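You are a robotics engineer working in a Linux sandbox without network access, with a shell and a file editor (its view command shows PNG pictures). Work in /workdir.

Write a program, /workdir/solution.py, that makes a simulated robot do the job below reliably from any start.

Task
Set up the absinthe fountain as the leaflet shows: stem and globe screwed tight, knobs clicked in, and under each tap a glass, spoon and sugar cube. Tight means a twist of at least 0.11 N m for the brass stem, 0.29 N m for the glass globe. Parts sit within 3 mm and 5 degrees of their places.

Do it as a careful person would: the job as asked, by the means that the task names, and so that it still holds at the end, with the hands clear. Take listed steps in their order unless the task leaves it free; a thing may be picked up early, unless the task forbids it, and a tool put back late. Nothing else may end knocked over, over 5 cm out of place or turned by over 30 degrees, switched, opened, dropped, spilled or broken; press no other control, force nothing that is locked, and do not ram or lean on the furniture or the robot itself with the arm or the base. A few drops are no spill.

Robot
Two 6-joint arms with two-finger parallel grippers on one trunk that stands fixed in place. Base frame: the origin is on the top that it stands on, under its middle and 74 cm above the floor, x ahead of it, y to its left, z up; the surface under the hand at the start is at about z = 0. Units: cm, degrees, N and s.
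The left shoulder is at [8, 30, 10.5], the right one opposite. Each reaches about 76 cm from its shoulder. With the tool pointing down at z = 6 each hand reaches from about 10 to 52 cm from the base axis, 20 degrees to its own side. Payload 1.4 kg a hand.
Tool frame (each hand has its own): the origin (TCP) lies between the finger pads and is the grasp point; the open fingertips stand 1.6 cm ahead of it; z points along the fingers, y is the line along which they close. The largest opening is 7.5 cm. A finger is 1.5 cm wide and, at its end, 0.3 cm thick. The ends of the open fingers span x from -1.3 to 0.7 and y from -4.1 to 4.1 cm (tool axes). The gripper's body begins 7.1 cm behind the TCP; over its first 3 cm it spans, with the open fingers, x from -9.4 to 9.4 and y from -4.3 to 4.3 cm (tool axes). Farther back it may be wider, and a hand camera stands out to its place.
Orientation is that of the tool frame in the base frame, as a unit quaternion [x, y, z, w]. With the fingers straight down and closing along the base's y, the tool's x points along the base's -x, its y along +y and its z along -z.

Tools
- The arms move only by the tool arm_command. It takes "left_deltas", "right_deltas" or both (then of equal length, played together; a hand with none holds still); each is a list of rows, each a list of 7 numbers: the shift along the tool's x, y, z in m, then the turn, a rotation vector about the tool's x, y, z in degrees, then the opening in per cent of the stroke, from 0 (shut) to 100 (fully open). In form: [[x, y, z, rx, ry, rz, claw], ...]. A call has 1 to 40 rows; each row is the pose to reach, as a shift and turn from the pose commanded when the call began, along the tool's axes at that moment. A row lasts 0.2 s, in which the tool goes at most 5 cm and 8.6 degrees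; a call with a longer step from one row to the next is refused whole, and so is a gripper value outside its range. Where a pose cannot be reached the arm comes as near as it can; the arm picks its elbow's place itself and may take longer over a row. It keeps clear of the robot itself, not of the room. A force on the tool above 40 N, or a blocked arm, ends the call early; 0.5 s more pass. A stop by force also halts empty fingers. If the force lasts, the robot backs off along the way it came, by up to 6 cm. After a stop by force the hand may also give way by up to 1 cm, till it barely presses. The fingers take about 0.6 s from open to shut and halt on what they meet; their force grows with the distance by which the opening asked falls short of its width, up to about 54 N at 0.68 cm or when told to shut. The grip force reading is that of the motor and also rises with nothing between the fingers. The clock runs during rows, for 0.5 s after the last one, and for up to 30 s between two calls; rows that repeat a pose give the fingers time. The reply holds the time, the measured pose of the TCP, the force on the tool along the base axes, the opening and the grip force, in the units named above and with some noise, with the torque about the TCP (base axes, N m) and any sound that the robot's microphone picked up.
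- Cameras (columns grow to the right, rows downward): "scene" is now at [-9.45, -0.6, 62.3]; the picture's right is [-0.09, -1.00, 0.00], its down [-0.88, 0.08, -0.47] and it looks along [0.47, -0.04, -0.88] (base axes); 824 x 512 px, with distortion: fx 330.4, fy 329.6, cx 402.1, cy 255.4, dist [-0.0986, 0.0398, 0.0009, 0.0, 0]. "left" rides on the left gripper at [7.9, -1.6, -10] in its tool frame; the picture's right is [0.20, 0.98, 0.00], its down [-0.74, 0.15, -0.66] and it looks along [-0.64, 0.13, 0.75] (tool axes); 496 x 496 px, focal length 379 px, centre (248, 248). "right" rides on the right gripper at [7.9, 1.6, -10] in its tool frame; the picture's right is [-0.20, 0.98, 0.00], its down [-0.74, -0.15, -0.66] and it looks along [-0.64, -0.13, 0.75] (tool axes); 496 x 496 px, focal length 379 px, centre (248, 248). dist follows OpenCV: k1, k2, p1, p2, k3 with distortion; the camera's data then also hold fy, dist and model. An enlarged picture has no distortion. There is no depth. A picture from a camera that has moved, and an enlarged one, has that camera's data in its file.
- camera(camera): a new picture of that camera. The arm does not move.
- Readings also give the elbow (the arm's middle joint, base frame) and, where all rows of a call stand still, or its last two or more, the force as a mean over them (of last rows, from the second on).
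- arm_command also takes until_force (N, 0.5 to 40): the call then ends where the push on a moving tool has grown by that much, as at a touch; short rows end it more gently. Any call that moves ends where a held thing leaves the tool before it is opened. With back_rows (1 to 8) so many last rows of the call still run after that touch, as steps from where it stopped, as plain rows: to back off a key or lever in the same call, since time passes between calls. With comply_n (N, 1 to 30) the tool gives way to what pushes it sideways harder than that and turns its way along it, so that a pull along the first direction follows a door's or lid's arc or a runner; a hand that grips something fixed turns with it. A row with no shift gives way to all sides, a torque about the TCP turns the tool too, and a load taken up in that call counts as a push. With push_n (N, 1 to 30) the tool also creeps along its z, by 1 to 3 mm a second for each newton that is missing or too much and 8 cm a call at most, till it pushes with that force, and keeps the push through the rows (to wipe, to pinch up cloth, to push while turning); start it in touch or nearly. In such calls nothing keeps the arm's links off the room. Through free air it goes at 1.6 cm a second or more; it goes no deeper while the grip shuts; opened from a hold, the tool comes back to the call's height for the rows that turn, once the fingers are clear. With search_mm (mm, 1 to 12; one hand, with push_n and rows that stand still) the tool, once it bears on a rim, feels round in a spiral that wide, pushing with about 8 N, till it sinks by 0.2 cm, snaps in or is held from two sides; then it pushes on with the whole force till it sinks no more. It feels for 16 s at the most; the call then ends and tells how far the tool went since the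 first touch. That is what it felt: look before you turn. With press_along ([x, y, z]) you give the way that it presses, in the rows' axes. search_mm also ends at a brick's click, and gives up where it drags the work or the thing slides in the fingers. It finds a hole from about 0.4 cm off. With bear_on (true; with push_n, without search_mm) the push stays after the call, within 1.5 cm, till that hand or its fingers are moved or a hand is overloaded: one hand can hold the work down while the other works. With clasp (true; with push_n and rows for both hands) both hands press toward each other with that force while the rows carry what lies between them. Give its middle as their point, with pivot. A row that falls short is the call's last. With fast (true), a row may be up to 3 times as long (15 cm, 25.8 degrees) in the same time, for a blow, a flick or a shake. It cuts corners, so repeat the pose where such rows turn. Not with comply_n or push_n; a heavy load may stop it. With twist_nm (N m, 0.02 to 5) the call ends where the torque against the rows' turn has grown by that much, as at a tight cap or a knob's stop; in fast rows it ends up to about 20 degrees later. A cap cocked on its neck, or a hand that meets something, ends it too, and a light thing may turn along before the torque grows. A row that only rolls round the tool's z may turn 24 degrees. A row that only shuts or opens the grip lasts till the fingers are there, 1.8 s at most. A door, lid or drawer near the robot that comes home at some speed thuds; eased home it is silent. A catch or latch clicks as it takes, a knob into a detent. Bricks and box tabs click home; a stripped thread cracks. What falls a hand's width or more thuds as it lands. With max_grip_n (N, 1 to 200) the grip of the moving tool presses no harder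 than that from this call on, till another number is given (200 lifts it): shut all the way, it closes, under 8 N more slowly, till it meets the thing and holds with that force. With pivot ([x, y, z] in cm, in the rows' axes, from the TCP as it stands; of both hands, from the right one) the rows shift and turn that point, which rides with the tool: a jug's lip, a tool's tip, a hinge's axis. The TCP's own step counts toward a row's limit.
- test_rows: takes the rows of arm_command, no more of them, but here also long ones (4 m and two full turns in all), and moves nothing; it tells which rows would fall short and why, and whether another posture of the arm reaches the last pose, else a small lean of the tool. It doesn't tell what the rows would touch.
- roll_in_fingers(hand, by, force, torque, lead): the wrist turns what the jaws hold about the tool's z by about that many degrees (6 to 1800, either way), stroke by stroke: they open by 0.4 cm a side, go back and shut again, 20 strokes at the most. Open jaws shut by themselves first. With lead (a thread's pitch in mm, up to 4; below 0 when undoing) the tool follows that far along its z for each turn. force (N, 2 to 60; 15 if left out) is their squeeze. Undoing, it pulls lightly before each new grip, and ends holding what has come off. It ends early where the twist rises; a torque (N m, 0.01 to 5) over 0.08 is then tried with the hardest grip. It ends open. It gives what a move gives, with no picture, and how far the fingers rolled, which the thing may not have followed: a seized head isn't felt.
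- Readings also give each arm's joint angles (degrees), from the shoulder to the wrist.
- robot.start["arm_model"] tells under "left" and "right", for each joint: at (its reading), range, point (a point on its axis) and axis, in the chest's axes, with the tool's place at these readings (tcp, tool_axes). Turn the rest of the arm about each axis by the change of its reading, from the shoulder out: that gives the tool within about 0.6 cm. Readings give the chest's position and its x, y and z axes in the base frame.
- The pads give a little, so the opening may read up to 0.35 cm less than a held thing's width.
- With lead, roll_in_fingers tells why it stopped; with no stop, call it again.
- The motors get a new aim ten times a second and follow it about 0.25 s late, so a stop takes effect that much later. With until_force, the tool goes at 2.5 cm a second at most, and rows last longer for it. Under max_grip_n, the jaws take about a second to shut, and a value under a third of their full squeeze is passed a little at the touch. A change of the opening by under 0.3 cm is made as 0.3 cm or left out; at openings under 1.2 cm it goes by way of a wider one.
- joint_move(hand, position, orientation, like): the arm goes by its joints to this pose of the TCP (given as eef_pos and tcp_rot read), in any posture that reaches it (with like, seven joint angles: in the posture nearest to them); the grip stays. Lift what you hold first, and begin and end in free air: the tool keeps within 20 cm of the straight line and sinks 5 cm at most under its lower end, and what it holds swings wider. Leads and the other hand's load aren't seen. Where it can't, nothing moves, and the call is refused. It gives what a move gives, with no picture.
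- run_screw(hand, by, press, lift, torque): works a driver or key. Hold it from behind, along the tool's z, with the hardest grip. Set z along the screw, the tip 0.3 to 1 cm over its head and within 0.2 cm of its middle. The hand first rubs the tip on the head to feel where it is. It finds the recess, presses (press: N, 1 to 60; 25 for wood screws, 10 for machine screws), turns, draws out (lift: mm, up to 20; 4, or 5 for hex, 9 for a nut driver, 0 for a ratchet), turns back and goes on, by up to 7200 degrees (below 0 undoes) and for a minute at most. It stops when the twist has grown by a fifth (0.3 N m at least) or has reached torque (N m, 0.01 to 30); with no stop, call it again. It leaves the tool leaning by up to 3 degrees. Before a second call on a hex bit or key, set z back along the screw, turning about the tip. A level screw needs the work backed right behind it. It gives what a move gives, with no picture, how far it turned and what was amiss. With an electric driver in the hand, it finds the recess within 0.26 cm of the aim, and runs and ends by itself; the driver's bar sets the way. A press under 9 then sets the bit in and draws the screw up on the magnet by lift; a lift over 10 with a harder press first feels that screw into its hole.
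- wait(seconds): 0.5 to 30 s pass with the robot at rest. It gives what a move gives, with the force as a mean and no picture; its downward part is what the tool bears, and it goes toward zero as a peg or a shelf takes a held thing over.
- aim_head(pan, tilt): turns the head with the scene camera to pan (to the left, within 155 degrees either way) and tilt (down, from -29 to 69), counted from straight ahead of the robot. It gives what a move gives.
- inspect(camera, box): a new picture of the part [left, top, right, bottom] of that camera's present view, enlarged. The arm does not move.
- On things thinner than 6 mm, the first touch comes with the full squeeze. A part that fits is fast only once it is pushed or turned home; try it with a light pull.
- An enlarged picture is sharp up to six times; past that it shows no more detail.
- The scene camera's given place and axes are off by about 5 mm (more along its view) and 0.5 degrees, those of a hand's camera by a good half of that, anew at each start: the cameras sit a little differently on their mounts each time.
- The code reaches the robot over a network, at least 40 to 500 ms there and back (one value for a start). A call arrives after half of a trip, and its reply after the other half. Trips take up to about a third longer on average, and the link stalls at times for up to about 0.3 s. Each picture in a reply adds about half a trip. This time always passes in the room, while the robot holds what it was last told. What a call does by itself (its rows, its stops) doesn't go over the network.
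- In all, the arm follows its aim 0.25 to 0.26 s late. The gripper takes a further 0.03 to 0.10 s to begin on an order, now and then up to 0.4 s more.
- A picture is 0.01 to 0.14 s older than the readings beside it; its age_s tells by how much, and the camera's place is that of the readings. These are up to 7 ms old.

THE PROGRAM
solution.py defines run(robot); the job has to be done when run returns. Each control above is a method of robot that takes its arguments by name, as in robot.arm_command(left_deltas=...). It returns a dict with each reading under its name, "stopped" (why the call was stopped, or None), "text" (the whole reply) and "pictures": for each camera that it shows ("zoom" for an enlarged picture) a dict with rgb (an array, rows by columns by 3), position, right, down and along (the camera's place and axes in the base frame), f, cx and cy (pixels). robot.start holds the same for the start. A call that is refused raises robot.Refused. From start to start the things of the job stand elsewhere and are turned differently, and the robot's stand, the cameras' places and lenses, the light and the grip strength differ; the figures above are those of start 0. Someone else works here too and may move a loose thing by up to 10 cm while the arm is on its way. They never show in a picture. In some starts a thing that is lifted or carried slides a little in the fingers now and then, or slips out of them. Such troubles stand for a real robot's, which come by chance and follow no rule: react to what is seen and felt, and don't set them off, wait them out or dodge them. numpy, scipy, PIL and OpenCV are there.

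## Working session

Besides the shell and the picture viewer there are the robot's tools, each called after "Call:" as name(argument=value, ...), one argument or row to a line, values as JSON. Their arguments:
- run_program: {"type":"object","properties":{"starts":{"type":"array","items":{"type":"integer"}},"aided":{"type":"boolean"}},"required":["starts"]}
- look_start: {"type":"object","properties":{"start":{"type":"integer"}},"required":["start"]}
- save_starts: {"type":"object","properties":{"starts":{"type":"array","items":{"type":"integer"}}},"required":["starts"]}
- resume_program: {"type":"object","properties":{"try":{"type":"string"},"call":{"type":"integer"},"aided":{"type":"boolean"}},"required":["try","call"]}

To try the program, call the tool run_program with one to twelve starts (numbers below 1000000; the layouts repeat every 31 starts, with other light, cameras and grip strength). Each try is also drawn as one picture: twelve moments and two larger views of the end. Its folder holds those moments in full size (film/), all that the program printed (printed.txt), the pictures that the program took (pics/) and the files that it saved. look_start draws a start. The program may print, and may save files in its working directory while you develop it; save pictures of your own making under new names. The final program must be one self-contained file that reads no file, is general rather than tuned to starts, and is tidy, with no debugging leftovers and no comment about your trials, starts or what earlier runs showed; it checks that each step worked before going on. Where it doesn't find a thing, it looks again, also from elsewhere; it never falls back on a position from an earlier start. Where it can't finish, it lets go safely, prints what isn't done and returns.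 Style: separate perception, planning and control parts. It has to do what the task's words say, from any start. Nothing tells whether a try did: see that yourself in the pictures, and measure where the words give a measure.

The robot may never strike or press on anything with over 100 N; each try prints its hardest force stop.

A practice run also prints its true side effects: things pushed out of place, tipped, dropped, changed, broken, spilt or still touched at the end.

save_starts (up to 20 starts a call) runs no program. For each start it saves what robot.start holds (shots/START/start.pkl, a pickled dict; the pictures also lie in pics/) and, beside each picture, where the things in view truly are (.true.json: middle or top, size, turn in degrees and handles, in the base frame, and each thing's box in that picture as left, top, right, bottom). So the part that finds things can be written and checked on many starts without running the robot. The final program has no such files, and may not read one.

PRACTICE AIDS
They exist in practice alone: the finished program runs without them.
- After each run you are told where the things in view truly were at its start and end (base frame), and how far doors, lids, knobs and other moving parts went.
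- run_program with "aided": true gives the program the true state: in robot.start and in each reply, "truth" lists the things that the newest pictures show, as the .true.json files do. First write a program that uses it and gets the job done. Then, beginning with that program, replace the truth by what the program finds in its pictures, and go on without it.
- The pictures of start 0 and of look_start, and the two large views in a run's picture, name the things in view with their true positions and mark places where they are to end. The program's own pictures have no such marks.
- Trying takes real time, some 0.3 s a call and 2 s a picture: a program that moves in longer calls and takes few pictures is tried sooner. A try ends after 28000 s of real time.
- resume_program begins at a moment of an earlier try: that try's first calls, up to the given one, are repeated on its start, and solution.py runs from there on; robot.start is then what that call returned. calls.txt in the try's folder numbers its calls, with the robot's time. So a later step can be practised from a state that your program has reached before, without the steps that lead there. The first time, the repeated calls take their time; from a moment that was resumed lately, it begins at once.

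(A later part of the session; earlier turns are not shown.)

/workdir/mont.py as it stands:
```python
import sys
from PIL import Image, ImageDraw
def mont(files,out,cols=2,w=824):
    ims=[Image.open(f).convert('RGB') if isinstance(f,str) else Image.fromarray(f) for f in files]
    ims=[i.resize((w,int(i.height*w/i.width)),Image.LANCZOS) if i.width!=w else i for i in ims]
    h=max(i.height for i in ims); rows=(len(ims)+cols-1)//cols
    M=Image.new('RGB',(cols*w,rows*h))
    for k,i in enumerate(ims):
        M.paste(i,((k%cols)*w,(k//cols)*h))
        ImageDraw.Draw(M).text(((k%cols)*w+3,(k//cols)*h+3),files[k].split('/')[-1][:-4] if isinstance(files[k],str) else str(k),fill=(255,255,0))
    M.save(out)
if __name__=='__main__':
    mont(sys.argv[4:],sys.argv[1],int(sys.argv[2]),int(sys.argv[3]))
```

```bash
cd /workdir && cat src/45_room.py src/47_grasps.py
```

```text
# ------------------------------------------------------------------------------------------------
# Planning: clearance and paths
# ------------------------------------------------------------------------------------------------

TRAVEL_GAP = 1.5     # kept from everything on the way
FAR = 4.0            # clearances are not told apart beyond this
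POLE = Thing("pole", Frame(), Shape().solid(rod((0, 0, 0), (0, 0, 3), 6))
             .solid(np.vstack([rod((0, 0, 0), (0, 0, 30), 3.5), rod((-9, 0, 55), (-9, 0, 70), 9)])))


def link_balls():
    rows = []
    for link, a, b, radius in LINKS:
        count = int(norm(np.subtract(b, a)) / radius) + 2
        rows.append((link, np.linspace(a, b, count), np.full(count, radius)))
    return rows


LINK_BALLS = link_balls()


def distances(things, points, radii, floor=0):
    """The least distance from each row of balls to the things and the table."""
    least = np.minimum((points[..., 2] - radii).min(-1) - floor, FAR)
    low, high = (points - radii[:, None]).min(1) - FAR, (points + radii[:, None]).max(1) + FAR
    for thing in things:
        corners = thing.corners()
        rows = np.flatnonzero(((low < corners.max(0)) & (high > corners.min(0))).all(1))
        if len(rows):
            local = apply(inverse(thing.pose), points[rows])
            outside = np.maximum(np.maximum(thing.shape.bounds[0] - local, local - thing.shape.bounds[1]), 0)
            boxed = norm(outside) - radii
            row, ball = np.nonzero(boxed < least[rows, None].clip(0.01))
            found = thing.shape.distance(local[row, ball]) - radii[ball]
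            np.minimum.at(least, rows[row], np.where(outside[row, ball].any(1),
                                                     np.maximum(found, boxed[row, ball]), found))
    return least


class Space:
    """The free space of one arm among things that stand still."""

    def __init__(self, arm, things):
        self.arm, self.things = arm, list(things) + [POLE]

    def clearance(self, q, width, load=None):
        """For each posture, the least distance of the arm, and of a load's points, from anything."""
        q = np.atleast_2d(q)
        result = np.full(len(q), -9.0)
        good = joint_room(q) > 1.5
        if not good.any():
            return result
        frames = self.arm.links(q[good])
        balls = [finger_balls(round(width, 1)), hand_balls(self.arm.side)]
        balls = np.vstack(balls + ([] if load is None else [np.column_stack([load, np.zeros(len(load))])]))
        hand, radii = apply(frames[-1], balls[:, :3]), balls[:, 3]
        links = [apply(frames[link], centres) for link, centres, _ in LINK_BALLS]
        limbs = np.concatenate([links[0][:, 2:]] + links[1:], 1)
        limb_radii = np.concatenate([r for _, _, r in LINK_BALLS])[2:]
        from_shoulder = apply(inverse(frames[1]), hand)
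        from_shoulder[..., 2] -= from_shoulder[..., 2].clip(0, UPPER_ARM[2])
        result[good] = np.min([distances(self.things + [self.arm.pedestal], hand, radii),
                               distances(self.things, limbs, limb_radii) - 0.5,
                               (norm(from_shoulder) - radii).min(1) - LINKS[0][3]], 0)
        return result

    def shades(self, q, point, eye):
        """In which postures the arm hides a point from an eye."""
        frames, hand = self.arm.links(q), hand_balls(self.arm.side)
        centres = [apply(frames[-1], hand[:, :3])] + [apply(frames[link], c) for link, c, _ in LINK_BALLS]
        radii = np.concatenate([hand[:, 3]] + [r for _, _, r in LINK_BALLS])
        return (norm(np.cross(np.concatenate(centres, 1) - point, unit(eye - point))) < radii + 0.5).any(1)

    def levelled(self, q, upright):
        """Postures near q in which a way given in the tool frame points straight up."""
        if upright is None:
            return q
        T = self.arm.tool(q)
        way = T[:, :3, :3] @ upright
        turn = unit(np.cross(way, UP)) * np.arccos(way[:, 2:].clip(-1, 1))
        T[:, :3, :3] = Rotation.from_rotvec(turn).as_matrix() @ T[:, :3, :3]
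        return self.arm.solve(T)

    def leg(self, a, b, upright):
        """Postures from a to b, close enough together for a check."""
        share = np.linspace(0, 1, int(np.abs(b - a) @ [0.5, 0.5, 0.4, 0.25, 0.2, 0.12]) + 3)[:, None]
        q = a + share * (b - a)
        level = self.levelled(q, upright)
        return level + (1 - share) * (a - level[0]) + share * (b - level[-1])

    def path(self, start, goal, width, load=None, upright=None):
        """Legs of postures that lead from start to goal, or None."""
        random = np.random.default_rng(0)
        ends = np.array([start, goal])
        end_gaps = self.clearance(ends, width, load)
        end_points = self.arm.tool(ends)[:, :3, 3]

        def free(q):
            if not np.isfinite(q).all() or np.abs(np.diff(q, axis=0)).max() > 20:
                return False
            away = norm(self.arm.tool(q)[:, None, :3, 3] - end_points)
            needed = np.minimum((end_gaps - 0.15 + 0.25 * away).min(1), TRAVEL_GAP)
            return (self.clearance(q, width, load) >= needed)[1:-1].all()

        if free(self.leg(start, goal, upright)):
            return [self.leg(start, goal, upright)]
        for count in (120, 400):
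            share = random.random((3 * count, 1)) * 1.6 - 0.3
            nodes = start + share.clip(0, 1) * (goal - start)
            nodes += random.normal(size=nodes.shape) * random.random(share.shape) * [35, 25, 25, 35, 30, 30]
            nodes[:, 1] -= 25 * random.random(len(nodes))
            nodes = self.levelled(nodes.clip(LOWER + 4, UPPER - 4), upright)
            nodes = np.vstack([ends, nodes[self.clearance(nodes, width, load) > TRAVEL_GAP + 0.8][:count]])
            costs = norm((nodes[:, None] - nodes) * [1, 1, 0.8, 0.5, 0.4, 0.3])
            costs = costs + costs ** 2 / 300 + 12
            legs = {}
            for _ in range(count):
                before = dijkstra(costs, indices=1, return_predecessors=True)[1]
                if before[0] < 0:
                    break
                route = [0]
                while route[-1] != 1:
                    route.append(before[route[-1]])
                for i, j in zip(route, route[1:]):
                    if (i, j) not in legs:
                        leg = self.leg(nodes[i], nodes[j], upright)
                        if not free(leg):
                            costs[i, j] = costs[j, i] = np.inf
                            break
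                        legs[i, j] = leg
                else:
                    return [legs[pair] for pair in zip(route, route[1:])]
        return None


# ------------------------------------------------------------------------------------------------
# Planning: grasps and stops
# ------------------------------------------------------------------------------------------------

LIFT = 2.0   # a thing is lifted and lowered by this much straight up

# The turns about its axis that leave each part looking the same.
TURNS = {kind: rot_z(np.arange(0, 360, step)) for kind, step in {
    "stem": 10, "glass": 10, "spoon": 360, "cube": 90, "crossarm": 180, "knob": 10, "globe": 10, "lid": 10}.items()}


class Grip:
    """A family of grasps on one kind of thing: tool poses in the thing's frame.

    A spot is a point of the thing and how far ahead of the grasp point it lies. Tilts count from
    fingers that point down the thing's axis. Each row of `poses` is one grasp, repeated for all the
    thing's like turns. The open hand comes and goes by `back`. A grip that is not `firm` only
    serves to move a thing about on the table.
    """

    def __init__(self, kind, width, force, spots, tilts, best_tilt, ways=(np.eye(4),), spare=0.9, back=3.5,
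                 firm=True):
        self.width, self.force, self.opening = width, force, min(OPENING, width + 2 * spare)
        self.back, self.firm = back, firm
        shut, opened = finger_balls(width), np.vstack([finger_balls(self.opening), hand_balls(1)])
        poses, costs = [], []
        for (rank, (spot, depth)), tilt, way in itertools.product(enumerate(spots), tilts, ways):
            pose = shift(*spot) @ way @ rot_y(180 - tilt) @ shift(0, 0, -depth)
            gaps = [(SHAPES[kind].distance(apply(pose, b[:, :3])) - b[:, 3]).min() for b in (shut, opened)]
            if (gaps[0] > -0.1 or not firm) and gaps[1] > 0.2:
                poses.append(TURNS[kind] @ pose)
                costs.append(min(abs(tilt - best_tilt) / 30, 1.5) + 0.5 * rank + 4 * (not firm))
        self.poses, self.costs = np.array(poses), np.array(costs)


def on_axis(*spots):
    return [((0, 0, height), depth) for height, depth in spots]


SIDEWAYS = (54, 62, 70, 78, 86, 98, 112, 126, -72, -84, -96, -110, -124)
GRIPS = {
    "stem": [Grip("stem", 2.44, 50, on_axis((6.8, 0.55), (8.8, 0.55)), SIDEWAYS, 64, back=4.5)],
    "glass": [Grip("glass", 5.8, 18, on_axis((9.0, 0)), (-15, 0, 12, 24, 36, 48, 60, 74, 88, -88), 20, back=4.5)],
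    "spoon": [Grip("spoon", 1.0, 25, [((0, -6.9, 0.1), 0.8)], (-36, -24, -12, 0, 12, 24, 33, 42), 10,
                   rot_z([90, 270]), 0.8, 2.5)],
    "cube": [Grip("cube", 1.6, 10, on_axis((0.9, 1.0), (1.0, 1.2)), (-15, 0, 12, 24, 34, 44), 5, spare=0.55,
                  back=2.5)],
    "crossarm": [Grip("crossarm", 3.3, 40, on_axis((1.9, 0.3), (2.5, 1.1)), (10, 24, 34, 43, 50), 35,
                      rot_z(range(0, 180, 15)))],
    "knob": [Grip("knob", 1.76, 50, on_axis((2.7, 1.05), (2.7, 1.28)), SIDEWAYS, 62, spare=0.7, back=3),
             Grip("knob", 1.9, 20, on_axis((2.7, 1.28)), (75, 100, 128), 90, rot_x([-30, 30, 150, 210]), 1.0, 3, False),
             Grip("knob", 3.6, 20, on_axis((1.8, 1.28)), (75, 100, 128), 90, rot_x([-90, 90]), 0.7, 3, False)],
    "globe": [Grip("globe", 5.4, 40, on_axis((10.5, 0.5)), (15, 40, 50, 60, 70, 80, 90, -90), 62, back=4.5)],
    "lid": [Grip("lid", 1.56, 35, on_axis((3.15, 0.95), (3.3, 1.2)), (0, 20, 40, 48, 52, 56), 50, back=2.5)],
}
TWISTS = {
    "stem": Grip("stem", 2.44, 50, on_axis((6.8, 0.3), (8.8, 0.3)), (36, 44, 52, 60, 70, 80), 55, back=4),
    "globe": Grip("globe", 5.4, 40, on_axis((10.5, 0.3)), (40, 48, 56, 64, 72, 80), 60, back=4),
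}


def pose_costs(space, grip, tools, lift):
    """What it costs to take or leave a thing with the tool at these poses; infinite where it can't."""
    shape, tools = tools.shape[:-2], tools.reshape(-1, 4, 4)
    stages = [(0, 0, grip.opening, 0.08), (0, lift, grip.width, 0.5), (grip.back, 0, grip.opening, 0.5),
              (grip.back / 2, 0, grip.opening, 0.2), (0, lift / 2, grip.width, 0.2)]
    balls = np.vstack([finger_balls(grip.opening)[:8], hand_balls(space.arm.side)[[0, 3, -1]]])
    alive = np.flatnonzero((tools[:, 2, :3] @ balls[:, :3].T + tools[:, 2, 3:] > balls[:, 3]).all(1))
    costs = np.zeros(len(tools))
    for check in (False, True):
        for back, up, width, needed in stages if check else stages[:3]:
            q = space.arm.solve(shift(0, 0, up) @ tools[alive] @ shift(0, 0, -back))
            room = np.minimum(joint_room(q), 81 - np.nan_to_num(np.abs(q[:, 4])))
            alive, q, room = alive[room > 2.5], q[room > 2.5], room[room > 2.5]
            if check and len(alive):
                gaps = space.clearance(q, width)
                costs[alive] += 1.5 / room + (q[:, 4] / 170) ** 2 + 0.3 * np.maximum(2 - gaps, 0)
                alive = alive[gaps > needed]
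    result = np.full(len(tools), np.inf)
    result[alive] = costs[alive]
    return result.reshape(shape)


class Goal:
    """Where a thing is to go: equally good poses, on the base if one is given, each with a cost.

    The thing comes straight down from `lift` above.
    """

    def __init__(self, poses, base=None, lift=LIFT, costs=0):
        self.local, self.base, self.lift = np.reshape(poses, (-1, 4, 4)), base, lift
        self.costs = np.broadcast_to(costs, len(self.local))

    @property
    def poses(self):
        return self.local if self.base is None else self.base.pose @ self.local

    @property
    def pose(self):
        return self.poses[0]

    def only(self, index):
        return Goal(self.local[index], self.base, self.lift)


Hold = collections.namedtuple("Hold", "arm grip grasp")
Route = collections.namedtuple("Route", "cost hold first_stop")


def cheapest_chain(first, last, holding, links, detour):
    """The cheapest run of holds that changes at up to three stops: its cost, first hold and stops."""
    reached, trail, best = first, [], (np.inf, None, [])
    for _ in range(3):
        arrivals = reached + links
        departures = (arrivals.min(1) + detour)[:, None] + links + holding
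        trail.append((arrivals.argmin(1), departures.argmin(0)))
        reached = departures.min(0)
        if (reached + last).min() < best[0]:
            hold, halts = (reached + last).argmin(), []
            for came_with, halted_at in reversed(trail):
                halts.insert(0, halted_at[hold])
                hold = came_with[halts[0]]
            best = (reached + last).min(), hold, halts
    return best


class Planner:
    """Finds how a thing gets to its goal: with which arm and grasp, and by which stops on the table."""

    def __init__(self, arms, things, table, eye):
        self.arms, self.things, self.table, self.eye = arms, things, table, eye

    def space(self, arm, without=None):
        """The arm's free space while the other arm is parked."""
        other = self.arms[arm is self.arms[0]]
        return Space(arm, [thing for thing in self.things if thing is not without] + other.parked_body())

    def goal_costs(self, space, grip, goal, grasps):
        """The cost of each grasp (rows) at each of a goal's poses (columns)."""
        tools = goal.poses @ grasps[:, None]
        costs = pose_costs(space, grip, tools, goal.lift) + goal.costs
        good = np.isfinite(costs)
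        if good.any() and goal.base:
            costs[good] += 1.5 * space.shades(space.arm.solve(tools[good]), goal.pose[:3, 3], self.eye)
        return costs if grip.firm or not goal.base else costs + np.inf

    def stops(self, thing, goal):
        """Poses in which a thing could be set down on the way, the handiest first, and their costs."""
        others = [other for other in self.things if other is not thing]
        if thing.kind == "spoon":
            poses = [glass.pose @ rot_z(yaw) @ shift(0, 0, GLASS_HEIGHT) for glass in others
                     if glass.kind == "glass" and lean(glass.pose) < 5 for yaw in range(0, 360, 20)]
            others, margin = [other for other in others if other.kind != "glass"], 0.8
        else:
            attitudes = RESTS[thing.kind][:1]
            attitudes += [rest for rest in RESTS[thing.kind][1:] if abs(lean(rest) - lean(thing.pose)) < 20]
            turned = [rot_z(yaw) @ attitude for attitude in attitudes
                      for yaw in range(0, 360 // len(TURNS[thing.kind]) if lean(attitude) < 1 else 360, 30)]
            poses = shift(*self.table.T, 0)[:, None] @ np.array(turned)
            others, margin = others + [POLE] + [arm.pedestal for arm in self.arms], 2.5
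        poses = np.reshape(poses, (-1, 4, 4))
        outline = thing.shape.skin[::len(thing.shape.skin) // 30 + 1]
        poses = poses[distances(others, apply(poses, outline), np.zeros(len(outline)), -FAR) > margin]
        costs = 5 + 0.02 * (norm(poses[:, :3, 3] - thing.position) + norm(poses[:, :3, 3] - goal.pose[:3, 3]))
        order = np.argsort(costs + np.random.default_rng(0).exponential(1.5, len(costs)))
        return poses[order], costs[order]

    def route(self, thing, goal, by_stops=True, held=None):
        """The best way to the goal, or None. With a hold given, the thing is in the hand already."""
        spaces = {arm: self.space(arm, thing) for arm in self.arms}
        families = [(arm, grip, grip.poses[:, 0]) for arm in self.arms for grip in GRIPS[thing.kind]]
        holding = np.concatenate([grip.costs for _, grip, _ in families])
        holds, first = [], []
        for arm, grip, _ in families:
            costs = pose_costs(spaces[arm], grip, thing.pose @ grip.poses, LIFT) + (np.inf if held else 0)
            holds += [Hold(arm, grip, row[turn]) for row, turn in zip(grip.poses, costs.argmin(1))]
            first += list(costs.min(1) + grip.costs)
        if held:
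            families.append((held.arm, held.grip, held.grasp[None]))
            holds, first, holding = holds + [held], first + [0], np.append(holding, np.inf)

        def leaving(where):
            return np.concatenate([self.goal_costs(spaces[arm], grip, where, grasps)
                                   for arm, grip, grasps in families])

        first, last = np.array(first), leaving(goal).min(1)
        if np.isfinite(first + last).any():
            return Route((first + last).min(), holds[(first + last).argmin()], goal)
        if not by_stops or np.isinf(first).all() or np.isinf(last).all():
            return None
        (stops, detours), turns = self.stops(thing, goal), TURNS[thing.kind]
        links, cost = np.zeros((0, len(holds))), np.inf
        while len(links) < min(len(stops), 600):
            costs = leaving(Goal(stops[len(links):len(links) + 40, None] @ turns))
            links = np.vstack([links, costs.reshape(len(holds), -1, len(turns)).min(2).T])
            cost, hold, halts = cheapest_chain(first, last, holding, links, detours[:len(links)])
            if np.isfinite(cost) and len(links) >= 120 * len(halts) - 40:
                break
        return Route(cost, holds[hold], Goal(stops[halts[0]] @ turns)) if np.isfinite(cost) else None

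    def stroke(self, thing):
        """The best hold to turn an upright part clockwise, and by how many degrees at a time, or None."""
        grip, best = TWISTS[thing.kind], (np.inf, None, 0)
        for arm in self.arms:
            costs = pose_costs(self.space(arm, thing), grip, thing.pose @ grip.poses, 0.4)
            worst = np.maximum.accumulate([np.roll(costs, steps, 1) for steps in range(11)])[3:]
            total = worst + grip.costs[:, None] + 30 / np.arange(3, 11)[:, None, None]
            steps, row, turn = np.unravel_index(total.argmin(), total.shape)
            if total.min() < best[0]:
                best = total.min(), Hold(arm, grip, grip.poses[row, turn]), 10 * (steps + 3)
        return best[1:] if best[1] else None
```

```bash
cd /workdir && cat src/50_rig.py src/55_hands.py
```

```text
# ------------------------------------------------------------------------------------------------
# Control: moves and pictures
# ------------------------------------------------------------------------------------------------

class Setback(Exception):
    """A move or a look did not go as planned."""


class Rig:
    """The robot's controls, with the arms' models and the head camera's calibration."""

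    def __init__(self, robot):
        self.robot = robot
        self.arms = [Arm("left", 1), Arm("right", -1)]
        self.head_error, self.home_pan = np.eye(4), None
        self._note(robot.start)
        self.head_picture = robot.start["pictures"]["scene"]
        self.head_pose = camera_pose(self.head_picture)
        for arm in self.arms:
            arm.picture = robot.start["pictures"][arm.name]
            arm.mount = inverse(arm.reading) @ camera_pose(arm.picture)
            arm.lens.reset(arm.mount, (0.3, 0.25))

    def _note(self, reply):
        self.pan, self.tilt = reply["head pan, tilt"]
        for arm in self.arms:
            arm.read(reply)

    def call(self, control, **arguments):
        try:
            reply = getattr(self.robot, control)(**arguments)
        except self.robot.Refused as refusal:
            raise Setback(f"{control} was refused: {refusal}") from None
        if "left_eef_pos" in reply:
            self._note(reply)
        return reply

    def other(self, arm):
        return self.arms[arm is self.arms[0]]

    # Moves

    def rows(self, arm, postures, openings=None, touching=False, **options):
        """Plays postures as rows; openings are in cm.

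        In free air they count from where the arm stands, which makes up for its sag. After a call
        in touch with something they count from the last aim, which lies beyond what is touched.
        """
        openings = np.broadcast_to(arm.opening if openings is None else openings, len(postures))
        back = inverse(arm.as_read(self.aim(arm)))
        rows = []
        for T, opening in zip(back @ arm.as_read(np.array(postures)), openings):
            twist = to_twist(T)
            rows.append([*(twist[:3] / 100), *np.degrees(twist[3:]), min(100, 100 * opening / OPENING)])
        if not np.isfinite(rows).all():
            raise Setback("a pose is out of reach")
        reply = self.call("arm_command", **{arm.name + "_deltas": np.array(rows).tolist()}, **options)
        arm.opening = float(openings[-1])
        arm.aim = postures[-1] if touching and not reply["stopped"] else None
        if reply["stopped"]:
            raise Setback(f"the {arm.name} arm was stopped: {reply['stopped']}")
        return reply

    def aim(self, arm):
        return arm.posture() if arm.aim is None else arm.aim

    def ease(self, arm, posture, step=1.5, **options):
        """Brings the aim to a posture in small steps, in touch with something."""
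        start = self.aim(arm)
        count = min(int(np.abs(posture - start).max() / step) + 1, 38)
        return self.rows(arm, list(np.linspace(start, posture, count + 1)[1:]) + [posture], touching=True, **options)

    def follow(self, arm, legs, pace=1.0, rest=1, opening=None):
        """Moves along legs of postures, easing in and out of each."""
        if arm.aim is not None:
            self.ease(arm, arm.posture())
        timed = []
        for leg in legs:
            T = arm.as_read(leg)
            turns = Rotation.from_matrix(np.swapaxes(T[:-1, :3, :3], 1, 2) @ T[1:, :3, :3]).magnitude()
            efforts = np.maximum(norm(np.diff(T[:, :3, 3], axis=0)) / 3.6, np.degrees(turns) / 7) / pace
            effort = np.concatenate([[0], np.cumsum(efforts + 1e-6)])
            pieces = math.ceil(effort[-1] / 32)
            count = math.ceil(effort[-1] / pieces) + 2
            speeds = np.minimum(np.minimum(np.arange(1, count + 1), np.arange(count, 0, -1)), 3)
            for piece in range(pieces):
                marks = (piece + np.cumsum(speeds) / speeds.sum()) * effort[-1] / pieces
                timed.append(list(np.column_stack([np.interp(marks, effort, joint) for joint in leg.T])))
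        timed[-1] += timed[-1][-1:] * rest
        while timed:
            postures = timed.pop(0)
            while timed and len(postures) + len(timed[0]) <= 40:
                postures += timed.pop(0)
            self.rows(arm, postures, opening)

    def line(self, arm, target, step=0.5, turn=2.0):
        """Postures along the straight way from the tool's present pose to a target."""
        start = arm.present()
        postures = arm.solve(np.array([start] + straight(start, target, step, turn)))
        if joint_room(postures).min() < -1:
            raise Setback("a straight move is out of reach")
        return postures

    def glide(self, arm, target, pace=0.35, within=None):
        """Moves the tool straight to a pose and, if asked, trims it to within so many cm."""
        self.follow(arm, [self.line(arm, target)], pace)
        for _ in range(4) if within else ():
            distance, angle = gap(arm.present(), target)
            if distance < within and angle < 6 * within:
                break
            self.rows(arm, [arm.solve(target)] * 2)

    def grip(self, arm, opening, force=None):
        """Opens or shuts the fingers where the hand stands."""
        limit = {} if force is None else {"max_grip_n": force}
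        return self.rows(arm, [self.aim(arm)] * 2, opening, arm.aim is not None, **limit)

    # Pictures

    def aim_head(self, pan, tilt):
        if abs(pan - self.pan) + abs(tilt - self.tilt) > 1:
            self.call("aim_head", pan=float(pan), tilt=float(tilt))
            self.head_picture = self.call("camera", camera="scene")["pictures"]["scene"]
            self.head_pose = camera_pose(self.head_picture)

    def head_frame(self):
        """The head camera's pose. Its calibration holds best at the pan where it was made."""
        if self.home_pan is None:
            return Frame(self.head_pose @ self.head_error, (0.5, 0.5, 1.0, 0.5, 0.5, 0.5))
        return Frame(self.head_pose @ self.head_error, [0.03 + 0.007 * abs(self.pan - self.home_pan)] * 2)

    def _enlarged(self, camera, picture, pose, points, margin):
        """A picture of the part of a camera's view that holds the points, or None if they are outside."""
        size = np.array(picture["rgb"].shape[1::-1])
        low, high = 0 * size, size
        if points is not None:
            local = apply(inverse(pose), points)
            flat = local[:, :2] / np.maximum(local[:, 2:], 1)
            k1, k2 = picture.get("dist", (0, 0))[:2]
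            square = (flat * flat).sum(1, keepdims=True).clip(0, 2.5)
            pixels = flat * (1 + k1 * square + k2 * square ** 2) * picture["f"] + [picture["cx"], picture["cy"]]
            pad = margin * picture["f"] / max(norm(local).mean(), 1)
            low, high = np.maximum(pixels.min(0) - pad, 0), np.minimum(pixels.max(0) + pad, size)
            if (high - low).min() < 4:
                return None
            half = max(((high - low) / size).max(), 1 / 6) * size / 2
            centre = np.clip((low + high) / 2, half, size - half)
            low, high = centre - half, centre + half
        return self.call("inspect", camera=camera, box=[int(round(v)) for v in (*low, *high)])["pictures"]["zoom"]

    def head_view(self, frame, points=None, margin=1.5):
        """A view from the head, enlarged round the points, or None."""
        picture = self._enlarged("scene", self.head_picture, frame.world, points, margin)
        if picture is None:
            return None
        blockers = [thing for arm in self.arms for thing in arm.body()]
        return View(picture, Frame(inverse(self.head_pose) @ camera_pose(picture), None, frame), blockers)

    def hand_view(self, arm, points=None, margin=1.5):
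        """A view from a hand, enlarged round the points if there are any, or None."""
        if points is None:
            picture = self.call("camera", camera=arm.name)["pictures"][arm.name]
        else:
            picture = self._enlarged(arm.name, arm.picture, arm.lens.world, points, margin)
        if picture is None:
            return None
        frame = Frame(inverse(arm.reading @ arm.mount) @ camera_pose(picture), None, arm.lens)
        return View(picture, frame, [arm.palm, arm.fingers()] + self.other(arm).body())

    def park_both(self):
        """Folds both arms back from the start, out of the head camera's way."""
        for posture in (RAISED, PARKED):
            for arm in self.arms:
                self.follow(arm, [np.linspace(arm.q, posture, 20)])


# ------------------------------------------------------------------------------------------------
# Control: looking, taking, carrying and letting go
# ------------------------------------------------------------------------------------------------

class Hands:
    """Moves things about, steered by the cameras."""

    def __init__(self, rig, planner):
        self.rig, self.planner, self.things = rig, planner, planner.things
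        self.base = next(thing for thing in self.things if thing.kind == "base")
        self.calibrated = set()

    # Looking

    def look(self, arm, wanted, points=None, close=None):
        """Fits the wanted things, and with them the hand's true pose, to new pictures.

        The head's picture is enlarged round `points`; `close` adds an enlarged one from the hand.
        """
        views = [] if points is None else [self.rig.head_view(self.rig.head_frame(), points)]
        views.append(self.rig.hand_view(arm))
        if close is not None:
            views.append(self.rig.hand_view(arm, close))
        arm.loosen()
        arm.lens.reset(spread=(0.02, 0.05))
        fit = Fit([(view, thing) for view in views if view for thing in wanted], self.things)
        arm.learn()
        arm.lens.reset(arm.lens.expected)
        for thing in wanted:
            if thing.frame.covariance is not None:
                thing.frame.reset(spread=thing.frame.posterior + 0.002 * thing.frame.covariance)
        return fit

    def calibrate(self, arm):
        """Finds the hand camera's place from the fingers, and the arm's errors from views of the base."""
        random = np.random.default_rng(0)
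        count, centre = 4000, self.base.middle
        tools = (rot_z(random.uniform(-180, 180, count)) @ rot_y(random.uniform(115, 185, count))
                 @ rot_z(random.normal(0, 12, count)))
        sight = tools[:, :3, :3] @ arm.mount[:3, :3] @ unit([0, -0.33, 1])
        reach = random.uniform(24, 60, count)
        tools[:, :3, 3] = centre - reach[:, None] * sight - tools[:, :3, :3] @ arm.mount[:3, 3]
        q = arm.solve(tools)
        good = (self.planner.space(arm).clearance(q, OPENING) > 3.4) & (joint_room(q) > 6) & (sight[:, 2] < -0.3)
        q = q[good][np.argsort(reach[good])[:60]]
        visited, fingers = [], []
        for _ in range(5) if len(q) else ():
            apart = [norm(q - v) for v in visited] or [-norm(q - q.mean(0))]
            visited.append(q[np.min(apart, 0).argmax()])
            self.travel(arm, visited[-1], opening=OPENING)
            arm.lens.reset(arm.lens.pose, (0.3, 0.25))
            view = self.rig.hand_view(arm)
            view.blockers = [arm.palm]
            if Fit([(view, arm.fingers())]).traces:
                fingers.append(to_twist(inverse(arm.mount) @ arm.lens.pose))
            arm.lens.reset(arm.mount @ from_twist(np.median(fingers or [np.zeros(6)], 0)))
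            self.look(arm, [self.base])
        self.calibrated.add(arm)

    def look_in_hand(self, arm, guides=(), points=None, close=None):
        """Finds how the held thing sits in the fingers, among the things that guide it."""
        thing = arm.held
        points = thing.corners() if points is None else points
        for slide, turn in ((0.2, 4), (0.8, 15)):
            if arm.width < arm.grip.width / 2:
                break
            spread = (slide, 0.1, slide, 0.5 + turn / 4, turn, 0.5 + turn / 4)
            thing.frame.reset(spread=scatter(spread, inverse(thing.frame.pose)))
            if self.look(arm, [*guides, thing], points, close).support(thing) > 0.55:
                return
        raise Setback(f"the {thing.kind} is not seen in the hand")

    # Moving

    def travel(self, arm, goal, level=False, opening=None, pace=1.0):
        """Goes to a posture by a clear way; `level` keeps the held thing upright."""
        load = upright = None
        width = arm.width if arm.held else max(arm.width, opening or 0)
        if arm.held:
            load = apply(arm.held.frame.pose, arm.held.shape.skin)
            upright = arm.held.frame.pose[:3, 2] if level else None
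        things = [thing for thing in self.things if thing is not arm.held] + self.rig.other(arm).body()
        legs = Space(arm, things).path(arm.posture(), goal, width, load, upright)
        if legs is None:
            raise Setback(f"the {arm.name} arm has no clear way")
        self.rig.follow(arm, legs, pace, 3, opening)

    def park(self, arm):
        if norm(arm.q - PARKED) > 8:
            self.travel(arm, PARKED)

    def bring_out(self, arm):
        self.park(self.rig.other(arm))
        if arm not in self.calibrated:
            self.calibrate(arm)

    def reach(self, thing, hold):
        """Brings the open fingers round a thing."""
        arm, grip, grasp = hold
        self.travel(arm, arm.solve(thing.pose @ grasp @ shift(0, 0, -grip.back)), opening=grip.opening)
        if thing.frame.parent is None:
            stand(thing, thing.pose, 0.4, 5)
        guides = [self.base] if thing.frame.parent else []
        if self.look(arm, guides + [thing], thing.corners()).support(thing) < 0.55:
            raise Setback(f"the {thing.kind} is not where it was")
        self.rig.glide(arm, thing.pose @ grasp @ shift(0, 0, -grip.back / 2))
        self.rig.glide(arm, thing.pose @ grasp, 0.25, 0.1)
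        arm.grip = grip

    def take(self, thing, hold):
        """Takes a thing and lifts it."""
        arm, grip, _ = hold
        self.reach(thing, hold)
        self.rig.grip(arm, 0, grip.force)
        if abs(arm.width - grip.width + 0.1) > 0.45:
            raise Setback(f"the fingers did not close on the {thing.kind}")
        arm.held = thing
        thing.frame.pose, thing.frame.parent = inverse(arm.present()) @ thing.pose, arm.frame
        self.rig.glide(arm, shift(0, 0, LIFT + 0.4) @ arm.present(), within=0.4)
        self.look_in_hand(arm)

    def carry(self, arm, goal):
        """Carries the held thing to above the handiest of a goal's poses, and returns that one."""
        thing = arm.held
        grasp = inverse(thing.frame.pose)
        costs = self.planner.goal_costs(self.planner.space(arm, thing), arm.grip, goal, grasp[None])[0]
        if np.isinf(costs).all():
            raise Setback(f"the {thing.kind} cannot be put in place as it is held")
        goal = goal.only(costs.argmin())
        level = max(lean(thing.pose), lean(goal.pose)) < 20
        self.travel(arm, arm.solve(shift(0, 0, goal.lift) @ goal.pose @ grasp), level, pace=0.7)
        return goal

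    def line_up(self, arm, goal, height, guides, within=0.08):
        """Brings the held thing to this height straight above its goal, as the cameras show it."""
        thing = arm.held
        for attempt in range(8):
            points = np.vstack([thing.corners(), apply(goal.pose, thing.shape.corners)])
            self.look_in_hand(arm, guides, points)
            aim = shift(0, 0, height) @ goal.pose
            miss = norm((thing.position - aim[:3, 3]) * [1, 1, 0.3])
            if miss < within * (1 + attempt / 5) and gap(thing.pose, aim)[1] < 1.2:
                return
            self.rig.glide(arm, aim @ inverse(thing.frame.pose), 0.25, 0.06)
        raise Setback(f"the {thing.kind} could not be lined up")

    def lower(self, arm, goal, height):
        self.rig.glide(arm, shift(0, 0, height) @ goal.pose @ inverse(arm.held.frame.pose), 0.15, 0.08)

    def height_over(self, arm, goal):
        return arm.held.position[2] - goal.pose[2, 3]

    def feel_in(self, arm, goal, rim, enough):
        """Lowers the held thing into a close fit, circling under a light push wherever it catches."""
        seat = goal.pose @ inverse(arm.held.frame.pose)
        self.rig.glide(arm, shift(0, 0, rim - 0.15) @ seat, 0.15)
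        angles, radius, lead = np.linspace(0, 4 * np.pi, 17)[1:], 0.1, 0
        while radius < 0.6:
            before = self.height_over(arm, goal)
            if before < enough:
                return True
            radii = radius * np.minimum(np.minimum(angles, angles[-1] - angles) / 2, 1)
            heights = np.maximum(before - lead * angles / angles[-1], 0)
            postures = arm.solve(shift(radii * np.cos(angles), radii * np.sin(angles), heights) @ seat)
            self.rig.rows(arm, arm.pressing(postures, arm.held.position, 2), touching=True)
            sunk = before - self.height_over(arm, goal)
            radius, lead = (0.06, min(2 * sunk, 0.6)) if sunk > 0.07 else (radius + 0.12, 0)
            if sunk > 0.07 and before - sunk < rim - 0.25:
                seat = shift(0, 0, sunk - before) @ arm.present()
        return False

    def let_go(self, arm, pose=None, parent=None):
        """Opens the fingers and draws the hand back. The thing is taken to rest at `pose`."""
        if arm.aim is not None:
            self.rig.ease(arm, arm.posture())
        if arm.held:
            stand(arm.held, arm.held.pose if pose is None else pose, 0.25, 4, parent)
        self.rig.rows(arm, [self.rig.aim(arm)] * 3, np.linspace(arm.width, arm.grip.opening, 4)[1:])
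        arm.held = None
        self.rig.glide(arm, arm.present() @ shift(0, 0, -arm.grip.back - 0.3), 0.3)
```

```bash
cd /workdir && cat exp/harness.py exp/e9.py exp/e10.py exp/world.py exp/feas3.py build.py dev.py
```

```text
# ---- development harness ----
import pickle,os,time,sys,traceback
np.set_printoptions(precision=2,suppress=True,linewidth=200)
KIND={'marble base':'base','brass stem':'stem','brass crossarm':'crossarm','green tap knob':'knob','absinthe glass':'glass','glass globe':'globe','brass lid':'lid','slotted spoon':'spoon','sugar cube':'cube','small wooden block':'block','spoon rest':'rest','sugar dish':'dish','pick block':'pick block'}
class Spy:
    def __init__(s,robot): s.r=robot; s.start=robot.start; s.Refused=robot.Refused; s.n=0; s.truth=[]; s.last=robot.start; s.verbose=False
    def __getattr__(s,name):
        if name.startswith('__'): raise AttributeError(name)
        def f(**k):
            s.n+=1; r=getattr(s.r,name)(**k); s.last=r
            if r.get('truth'): s.truth=r['truth']
            if r.get('stopped'): print(f'   [{s.n}] stopped:',r['stopped'])
            x=[l for l in r.get('text','').split('\n') if l and not l.startswith(('left_','right_','left joints','right joints','chest','head','time','stopped'))]
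            if x and name=='arm_command': print(f'   [{s.n}] NOTE',x)
            return r
        return f
def draw(view,things,others=()):
    im=view.rgb.copy()
    for th in things:
        t=Trace(view,th,list(others)+list(things),300)
        if len(t):
            for p,r in zip(view.project(t.points())[0]-.5,t.rim): cv2.circle(im,(int(p[0]*16),int(p[1]*16)),11,(0,255,255) if r else (255,0,255),-1,cv2.LINE_AA,4)
    return im
_Fit=Fit; SPY=None; T0=time.time()
class Fit(_Fit):
    quiet=False
    def __init__(s,pairs,others=(),**k):
        before={id(t):t.pose for _,t in pairs}; t0=time.time()
        super().__init__(pairs,others,**k)
        if SPY is None or Fit.quiet: return
        views=list({id(v):v for v,_ in pairs}.values()); os.makedirs('fits',exist_ok=True)
        ims=[draw(v,[t for w,t in pairs if w is v],s.others) for v in views[:3]]; h=max(i.shape[0] for i in ims)
        cv2.imwrite(f'fits/{SPY.n:04d}.jpg',np.hstack([np.pad(i,((0,h-i.shape[0]),(0,0),(0,0))) for i in ims])[...,::-1])
        things=list({id(t):t for _,t in pairs}.values())
        print(file=open('fits.txt','a'),*[f'   [{SPY.n}] fit {time.time()-t0:.1f}s'],*[f"{t.kind} {'/'.join('%.2f'%s.support(t,v) for v in views)} moved {gap(before[id(t)],t.pose)[0]:.2f},{gap(before[id(t)],t.pose)[1]:.1f};" for t in things],*[f'tool {to_twist(inverse(a.frame.expected)@a.frame.pose)*[1,1,1,57,57,57]}' for a in RIG.arms if a.frame in s.frames])
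def true_things(robot,rig):
    s=int(os.getcwd().split('start')[-1])%31
    truth=pickle.load(open(f'/workdir/data/survey{s}.pkl','rb'))[0]; things=[]
    for t in truth:
        k=KIND.get(t['name']); c=np.array(t['centre'])
        if k is None: continue
        if k in('stem','knob'): T=shift(*c)@rot_z(t['yaw'])@rot_y(t['tilt'])@shift(0,0,-t['size'][2]/2)
        else: T=shift(c[0],c[1],t['foot_top_z'][0])@rot_z(t['yaw'])@shift(0,2.38*(k=='spoon'),0)
        th=Thing(k,Frame()); stand(th,T,.1,1); things.append(th)
    y0=[t.position[1] for t in things if t.kind=='block'][0]
    things.append(Thing('leaflet',Frame(shift(53,y0+22.5,0))))
    base=[t for t in things if t.kind=='base'][0]; base.frame.reset(spread=(.02,.05))
    rig.aim_head(heading(base.position-[-3,0,0]),55); F=rig.head_frame()
    Fit([(rig.head_view(F,base.corners()),base)]); rig.head_error=inverse(rig.head_pose)@F.pose; rig.home_pan=rig.pan; stand(base,base.frame.expected,.01,.03)
    Fit.quiet=True
    for th in things:
        if th.kind=='knob':
            V=rig.head_view(rig.head_frame(),th.corners()); best=(0,th.pose); c=th.middle
            for yaw in range(0,360,30) if V else ():
                stand(th,shift(*c)@rot_z(yaw)@rot_y(93)@shift(0,0,-1.8),.15,12); sp=Fit([(V,th)]).support(th)
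                if sp>best[0]: best=(sp,th.pose)
            stand(th,best[1],.1,2)
    Fit.quiet=False
    return things
def table_of(things):
    pts=np.array([t.position[:2] for t in things if t.kind in GRIPS or t.kind in('base','block','rest','dish')]); h=ConvexHull(pts).equations
    g=np.array(list(itertools.product(np.arange(14,52,4.),np.arange(-100,100,4.))))
    return g[(g@h[:,:2].T+h[:,2]).max(1)<3]
def save(name,*objs):
    r=RIG.robot; RIG.robot=None; pickle.dump((SPY.n,objs),open(f'{name}.pkl','wb')); RIG.robot=r; print(f'   [{SPY.n}] checkpoint',name)
def load(path,robot):
    global RIG,SPY
    SPY=Spy(robot); SPY.n,objs=pickle.load(open('/workdir/runs/'+path,'rb')); RIG=objs[0].rig; RIG.robot=SPY; RIG._note(robot.start); return objs
def begin(robot):
    global RIG,SPY
    SPY=Spy(robot); RIG=Rig(SPY); RIG.park_both(); things=true_things(robot,RIG); return Hands(RIG,Planner(RIG.arms,things,table_of(things),RIG.head_pose[:3,3]))
def tr(name):
    SPY.camera(camera='scene'); return [(t['centre'],t['yaw'],t['tilt']) for t in SPY.truth if name in t['name']]
def feel(arm,r,tag=''):
    n=arm.name; print(f'   [{SPY.n}] {tag} tcp',arm.present()[:3,3],'F',r.get(n+'_mean force',r[n+'_contact_force']),'M',r[n+'_torque'],'w',arm.width,r[n+'_finger_force'])
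import types; _m=types.ModuleType('sol'); sys.modules['sol']=_m
for _n,_v in list(globals().items()):
    if isinstance(_v,type) and _v.__module__==__name__: _v.__module__='sol'; setattr(_m,_v.__name__,_v)
def run(robot):
    H=begin(robot); stem=[t for t in H.things if t.kind=='stem'][0]
    goal=Goal(shift(0,0,4.35)@TURNS['stem'],H.base,2.3)
    r=H.planner.route(stem,goal); arm=r.hold.arm; H.bring_out(arm); r=H.planner.route(stem,goal); arm=r.hold.arm
    H.take(stem,r.hold); g=H.carry(arm,goal)
    H.line_up(arm,g,1.15,[H.base]); print(stem.middle,lean(stem.pose),tr('stem'),H.base.position)
    save('a',H,arm,stem,g)
    for d in((0,0),(.15,0),(-.15,0),(0,.15),(0,-.15),(.2,.2),(-.2,-.2)):
        g2=Goal(shift(*d,0)@g.pose); H.line_up(arm,g2,1.15,[H.base]); n=SPY.n
        ok=H.feel_in(arm,g2,.75,.25); print(d,ok,SPY.n-n,'calls',stem.position-g.pose[:3,3],tr('stem'),tr('marble'),arm.aim is not None and arm.exerted(stem.position))
        H.rig.glide(arm,shift(0,0,1.6)@g.pose@inverse(stem.frame.pose))
def strokes(H,thing,force,count,hold=None,span=None,verbose=True):
    rig=H.rig
    if hold is None:
        hold,span=H.planner.stroke(thing); print('stroke',hold.arm.name,span,hold.grasp[:3,3],lean(hold.grasp)); H.bring_out(hold.arm); H.reach(thing,hold)
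    arm=hold.arm; n=arm.name
    angles=np.linspace(0,span,span//6+1); path=arm.solve(thing.pose@rot_z(-angles)@hold.grasp); axis=apply(thing.pose,[0,0,hold.grasp[2,3]])
    for i in range(count):
        r0=rig.rows(arm,[path[0]],0,True,max_grip_n=force); e0=arm.exerted(axis)
        r=rig.rows(arm,list(path[1:])+[path[-1]],0,True); e=arm.exerted(axis)
        SPY.camera(camera=n); t=[(v['centre'],v['yaw'],v['tilt']) for v in SPY.truth if thing.kind in v['name'] or 'marble' in v['name']]
        print(f'[{SPY.n}]',i,r0[n+'_finger_force'],r[n+'_finger_force'],e0[:3].round(0),e.round(2),r[n+'_contact_force'],r[n+'_torque'][2],t)
        rig.rows(arm,[path[-1]]*2+list(path[::-1][1:])+[path[0]],hold.grip.opening,True)
    return hold,span
def run(robot):
    H,arm,stem,g=load('021_start3/a.pkl',robot)
    ok=H.feel_in(arm,g,.75,.25); print(ok,arm.exerted(stem.position),SPY.last['right_contact_force'],SPY.last['right_torque'])
    H.let_go(arm,g.pose,H.base.frame); print(tr('stem'),tr('marble'))
    stand(stem,g.pose,.02,.1,H.base.frame)
    hold,span=strokes(H,stem,25,15)
    save('a',H,arm,stem,g,hold,span)
from dev import *
KIND.update({'small wooden block':'block','spoon rest':'rest','sugar dish':'dish','pick block':'pick block'})
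class FakeRig:
    def __init__(s):
        s.arms=[Arm('left',1),Arm('right',-1)]; s.head_pose=shift(-9,0,62)
        for a in s.arms:
            a.q=PARKED.copy(); a.reading=a.as_read(a.q); a.width=7.5; a.frame.reset(a.present())
    def other(s,a): return s.arms[a is s.arms[0]]
def world(s):
    truth=pickle.load(open(f'/workdir/data/survey{s}.pkl','rb'))[0]; things=[]
    for t in truth:
        k=KIND.get(t['name']); c=np.array(t['centre'])
        if k is None: continue
        if k in('stem','knob'): T=shift(*c)@rot_z(t['yaw'])@rot_y(t['tilt'])@shift(0,0,-t['size'][2]/2)
        else: T=shift(c[0],c[1],t['foot_top_z'][0])@rot_z(t['yaw'])@shift(0,2.38*(k=='spoon'),0)
        th=Thing(k,Frame()); stand(th,T,.1,1); things.append(th)
    b=[t.position[1] for t in things if t.kind=='block']
    things.append(Thing('leaflet',Frame(shift(53,(b[0] if b else -71.5)+22.5,0))))
    return things
def goals(base,flip=0):
    R=rot_z(flip); top=BOSS_TOP+STEM_COLLAR
    g=[('stem',shift(0,0,STUD_TOP),6,shift(0,0,BOSS_TOP))]
    for x in(-1,1): g.append(('glass',shift(x*RING_X,0,SLAB_TOP),0,None))
    for x in(-1,1): g.append(('spoon',R@shift(x*RING_X,0,SLAB_TOP+GLASS_HEIGHT),0,None))
    for x in(-1,1): g.append(('cube',shift(x*RING_X,0,SLAB_TOP+GLASS_HEIGHT+.2),0,None))
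    g.append(('crossarm',shift(0,0,top),0,None))
    for x in(-1,1): g.append(('knob',shift(x*SOCKET_X,0,top+SOCKET_TOP-KNOB_PIN),0,None))
    g.append(('globe',shift(0,0,BOSS_TOP+STEM_TOP),4,shift(0,0,top+3)))
    g.append(('lid',shift(0,0,top+3+GLOBE_HEIGHT-LID_PLUG),0,None))
    return g
top=BOSS_TOP+STEM_COLLAR
def goals(flip=0):
    g=[('stem',shift(0,0,4.35),2.3)]
    for x in(-1,1): g.append(('glass',shift(x*RING_X,0,SLAB_TOP),2))
    for x in(-1,1): g.append(('spoon',shift(x*RING_X,0,SLAB_TOP+GLASS_HEIGHT)@rot_z(flip),1.5))
    for x in(-1,1): g.append(('cube',shift(x*RING_X,0,SLAB_TOP+GLASS_HEIGHT+.2),1.5))
    g.append(('crossarm',shift(0,0,top),5.3))
    for x in(-1,1): g.append(('knob',shift(x*SOCKET_X,0,top+SOCKET_TOP-KNOB_PIN),2.6))
    g.append(('globe',shift(0,0,top+3.3),2))
    g.append(('lid',shift(0,0,top+3+GLOBE_HEIGHT-LID_PLUG),2))
    return g
def why(space,grip,tools,lift,n=3):
    arm=space.arm; rows=[]; sh=tools.shape[:2]; tools=tools.reshape(-1,4,4); st=[(0,0,grip.opening),(0,lift,grip.width),(grip.back,0,grip.opening)]
    qs=[arm.solve(shift(0,0,u)@tools@shift(0,0,-b)) for b,u,w in st]
    room=np.min([np.minimum(joint_room(q),80-np.abs(np.nan_to_num(q[:,4]))) for q in qs],0)
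    ok=np.flatnonzero(room>1.6)
    if not len(ok): i=room.argmax(); print('    ',arm.name,'ik only: room %.1f'%room[i],divmod(i,sh[1]),[q[i].round() for q in qs]); return
    g=np.array([space.clearance(q[ok],s[2]) for q,s in zip(qs,st)])
    for k in np.argsort(-g.min(0))[:n]:
        i=ok[k]; j=g[:,k].argmin(); fr=[(Space(arm,[t]).clearance(qs[j][i],st[j][2])[0],t.kind) for t in space.things]; own=Space(arm,[]).clearance(qs[j][i],st[j][2])[0]
        print('    ',arm.name,divmod(int(i),sh[1]),'room %.1f'%room[i],g[:,k],qs[j][i].round(),'own %.2f'%own,[(round(a,1),b) for a,b in fr if a<own-1e-3 and a<.6])
def table_of(things):
    pts=np.array([t.position[:2] for t in things if t.kind in GRIPS or t.kind in('base','block','rest','dish')]); h=ConvexHull(pts).equations
    g=np.array(list(itertools.product(np.arange(14,52,4.),np.arange(-100,100,4.))))
    return g[(g@h[:,:2].T+h[:,2]).max(1)<3]
def goal_of(base,kind,P,lift):
    t=TURNS[kind]
    if kind=='lid': return Goal([P@shift(0,0,2.8*np.sin(np.radians(l)))@t@rot_y(-l) for l in(0,6,12)],base,lift,np.repeat([0,2,5],36))
    return Goal(P@t,base,lift)
from world import *
print({k:[(round(lean(p),1),p[:3,3]) for p in v] for k,v in RESTS.items() if k in('stem','knob','glass')})
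seed=int(sys.argv[1]); rng=np.random.default_rng(seed)
for s in range(16):
    rig=FakeRig(); things=world(s); base=things[0]; done=[]; out=[]; t0=time.time()
    for th in things:
        if th.kind=='knob' or (seed and th.kind=='stem' and 0): th.frame.reset(shift(*th.middle[:2],0)@rot_z(rng.uniform(0,360))@RESTS[th.kind][0])
    PL=Planner(rig.arms,things,table_of(things),np.array([-9,0,62.]))
    flip=180 if s in(2,5,6,8,9,13,14) else 0
    for kind,P,lift in goals(flip):
        ths=[t for t in things if t.kind==kind and t not in done]
        if not ths: continue
        th=ths[0]; goal=goal_of(base,kind,P,lift); txt=''
        for i in range(5):
            r=PL.route(th,goal)
            if r is None: txt+='!!!'; break
            cost,(arm,grip,grasp),where=r; txt+=arm.name[0] if grip.firm else arm.name[0].upper()
            if where is goal: break
            th.frame.reset(where.pose)
        done.append(th); th.frame.reset(base.pose@P); out.append(kind[:3]+':'+txt)
    print('%2d'%s,*out,'%.1fs'%(time.time()-t0))
"""build.py [extra files]: solution.py = sources (+ development extras)"""
import glob,sys
open('/workdir/solution.py','w').write(''.join(open(f).read() for f in sorted(glob.glob('/workdir/src/[0-9]*.py'))+sys.argv[1:]))
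"""development helpers: load the sources into one namespace"""
import glob, pickle, time, os, sys
import numpy as np
np.set_printoptions(precision=2,suppress=True,linewidth=200)
for _f in sorted(glob.glob('/workdir/src/[0-9]*.py')):
    exec(compile(open(_f).read(),_f,'exec'),globals())
from PIL import Image
from mont import mont
KIND={'marble base':'base','brass stem':'stem','brass crossarm':'crossarm','green tap knob':'knob','absinthe glass':'glass','glass globe':'globe','brass lid':'lid','slotted spoon':'spoon','sugar cube':'cube'}
def draw(view,things,others=(),scale=1,color=None):
    im=cv2.resize(view.rgb,None,fx=scale,fy=scale,interpolation=cv2.INTER_CUBIC)
    for th in things:
        t=Trace(view,th,list(others)+list(things),400)
        if not len(t): continue
        for p,r in zip(view.project(t.points())[0]*scale-.5,t.rim):
            cv2.circle(im,(int(p[0]*16),int(p[1]*16)),12,color or ((0,255,255) if r else (255,0,255)),-1,cv2.LINE_AA,4)
    return im
def true_pose(t):
    k=KIND[t['name']]; c=np.array(t['centre'],float)
    if k in('stem','knob'): return None
    T=shift(c[0],c[1],c[2]-t['size'][2]/2 if t['foot_top_z'][0]>.2 else 0)@rot_z(t['yaw'])
    return T@shift(0,2.38,0) if k=='spoon' else T
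```

View /workdir/start0/pics/000_scene.png

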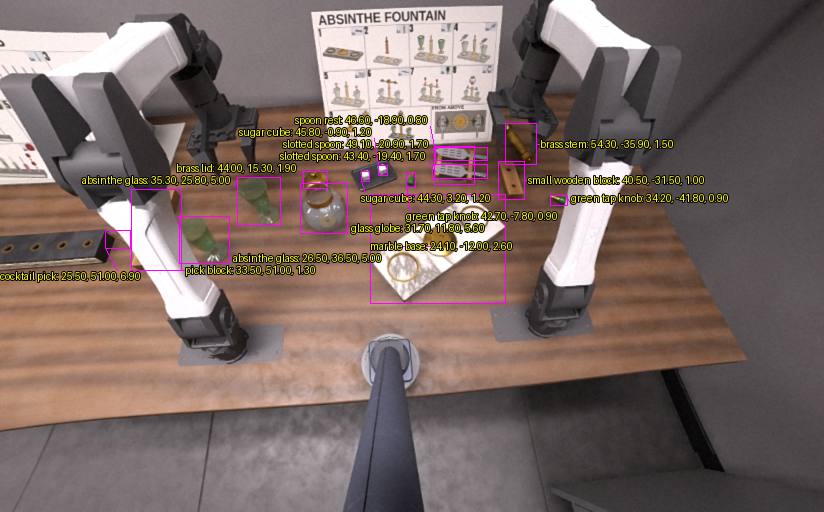

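```bash
cd /workdir && ls pics | head -50; ls runs; ls runs/001*/pics | head -60
```

```text
a.png
b.png
g1.pkl
lf.png
m0.png
m1.png
m2.png
m3.png
001_start0
003_start2
004_start2
005_start2
006_start1
006_start10
006_start3
007_start3
008_start3
009_start0
009_start5
010_start1
010_start2
010_start3
010_start4
010_start6
010_start7
010_start8
011_start10
011_start11
011_start12
011_start13
011_start14
011_start15
011_start9
012_start10
013_start3
014_start3
015_start3
016_start3
017_start3
018_start3
019_start3
020_start3
021_start3
022_start3
000_left.json
000_left.png
000_right.json
000_right.png
000_scene.json
000_scene.png
001_zoom.json
001_zoom.png
002_zoom.json
002_zoom.png
003_zoom.json
003_zoom.png
004_zoom.json
004_zoom.png
005_zoom.json
005_zoom.png
006_zoom.json
006_zoom.png
007_zoom.json
007_zoom.png
008_zoom.json
008_zoom.png
010_zoom.json
010_zoom.png
011_zoom.json
011_zoom.png
012_zoom.json
012_zoom.png
013_zoom.json
013_zoom.png
```

```bash
cd /workdir && python mont.py pics/m0.png 4 400 runs/001_start0/pics/00[1-8]_zoom.png runs/001_start0/pics/01[0-3]_zoom.png
```

```text
(no output)
```

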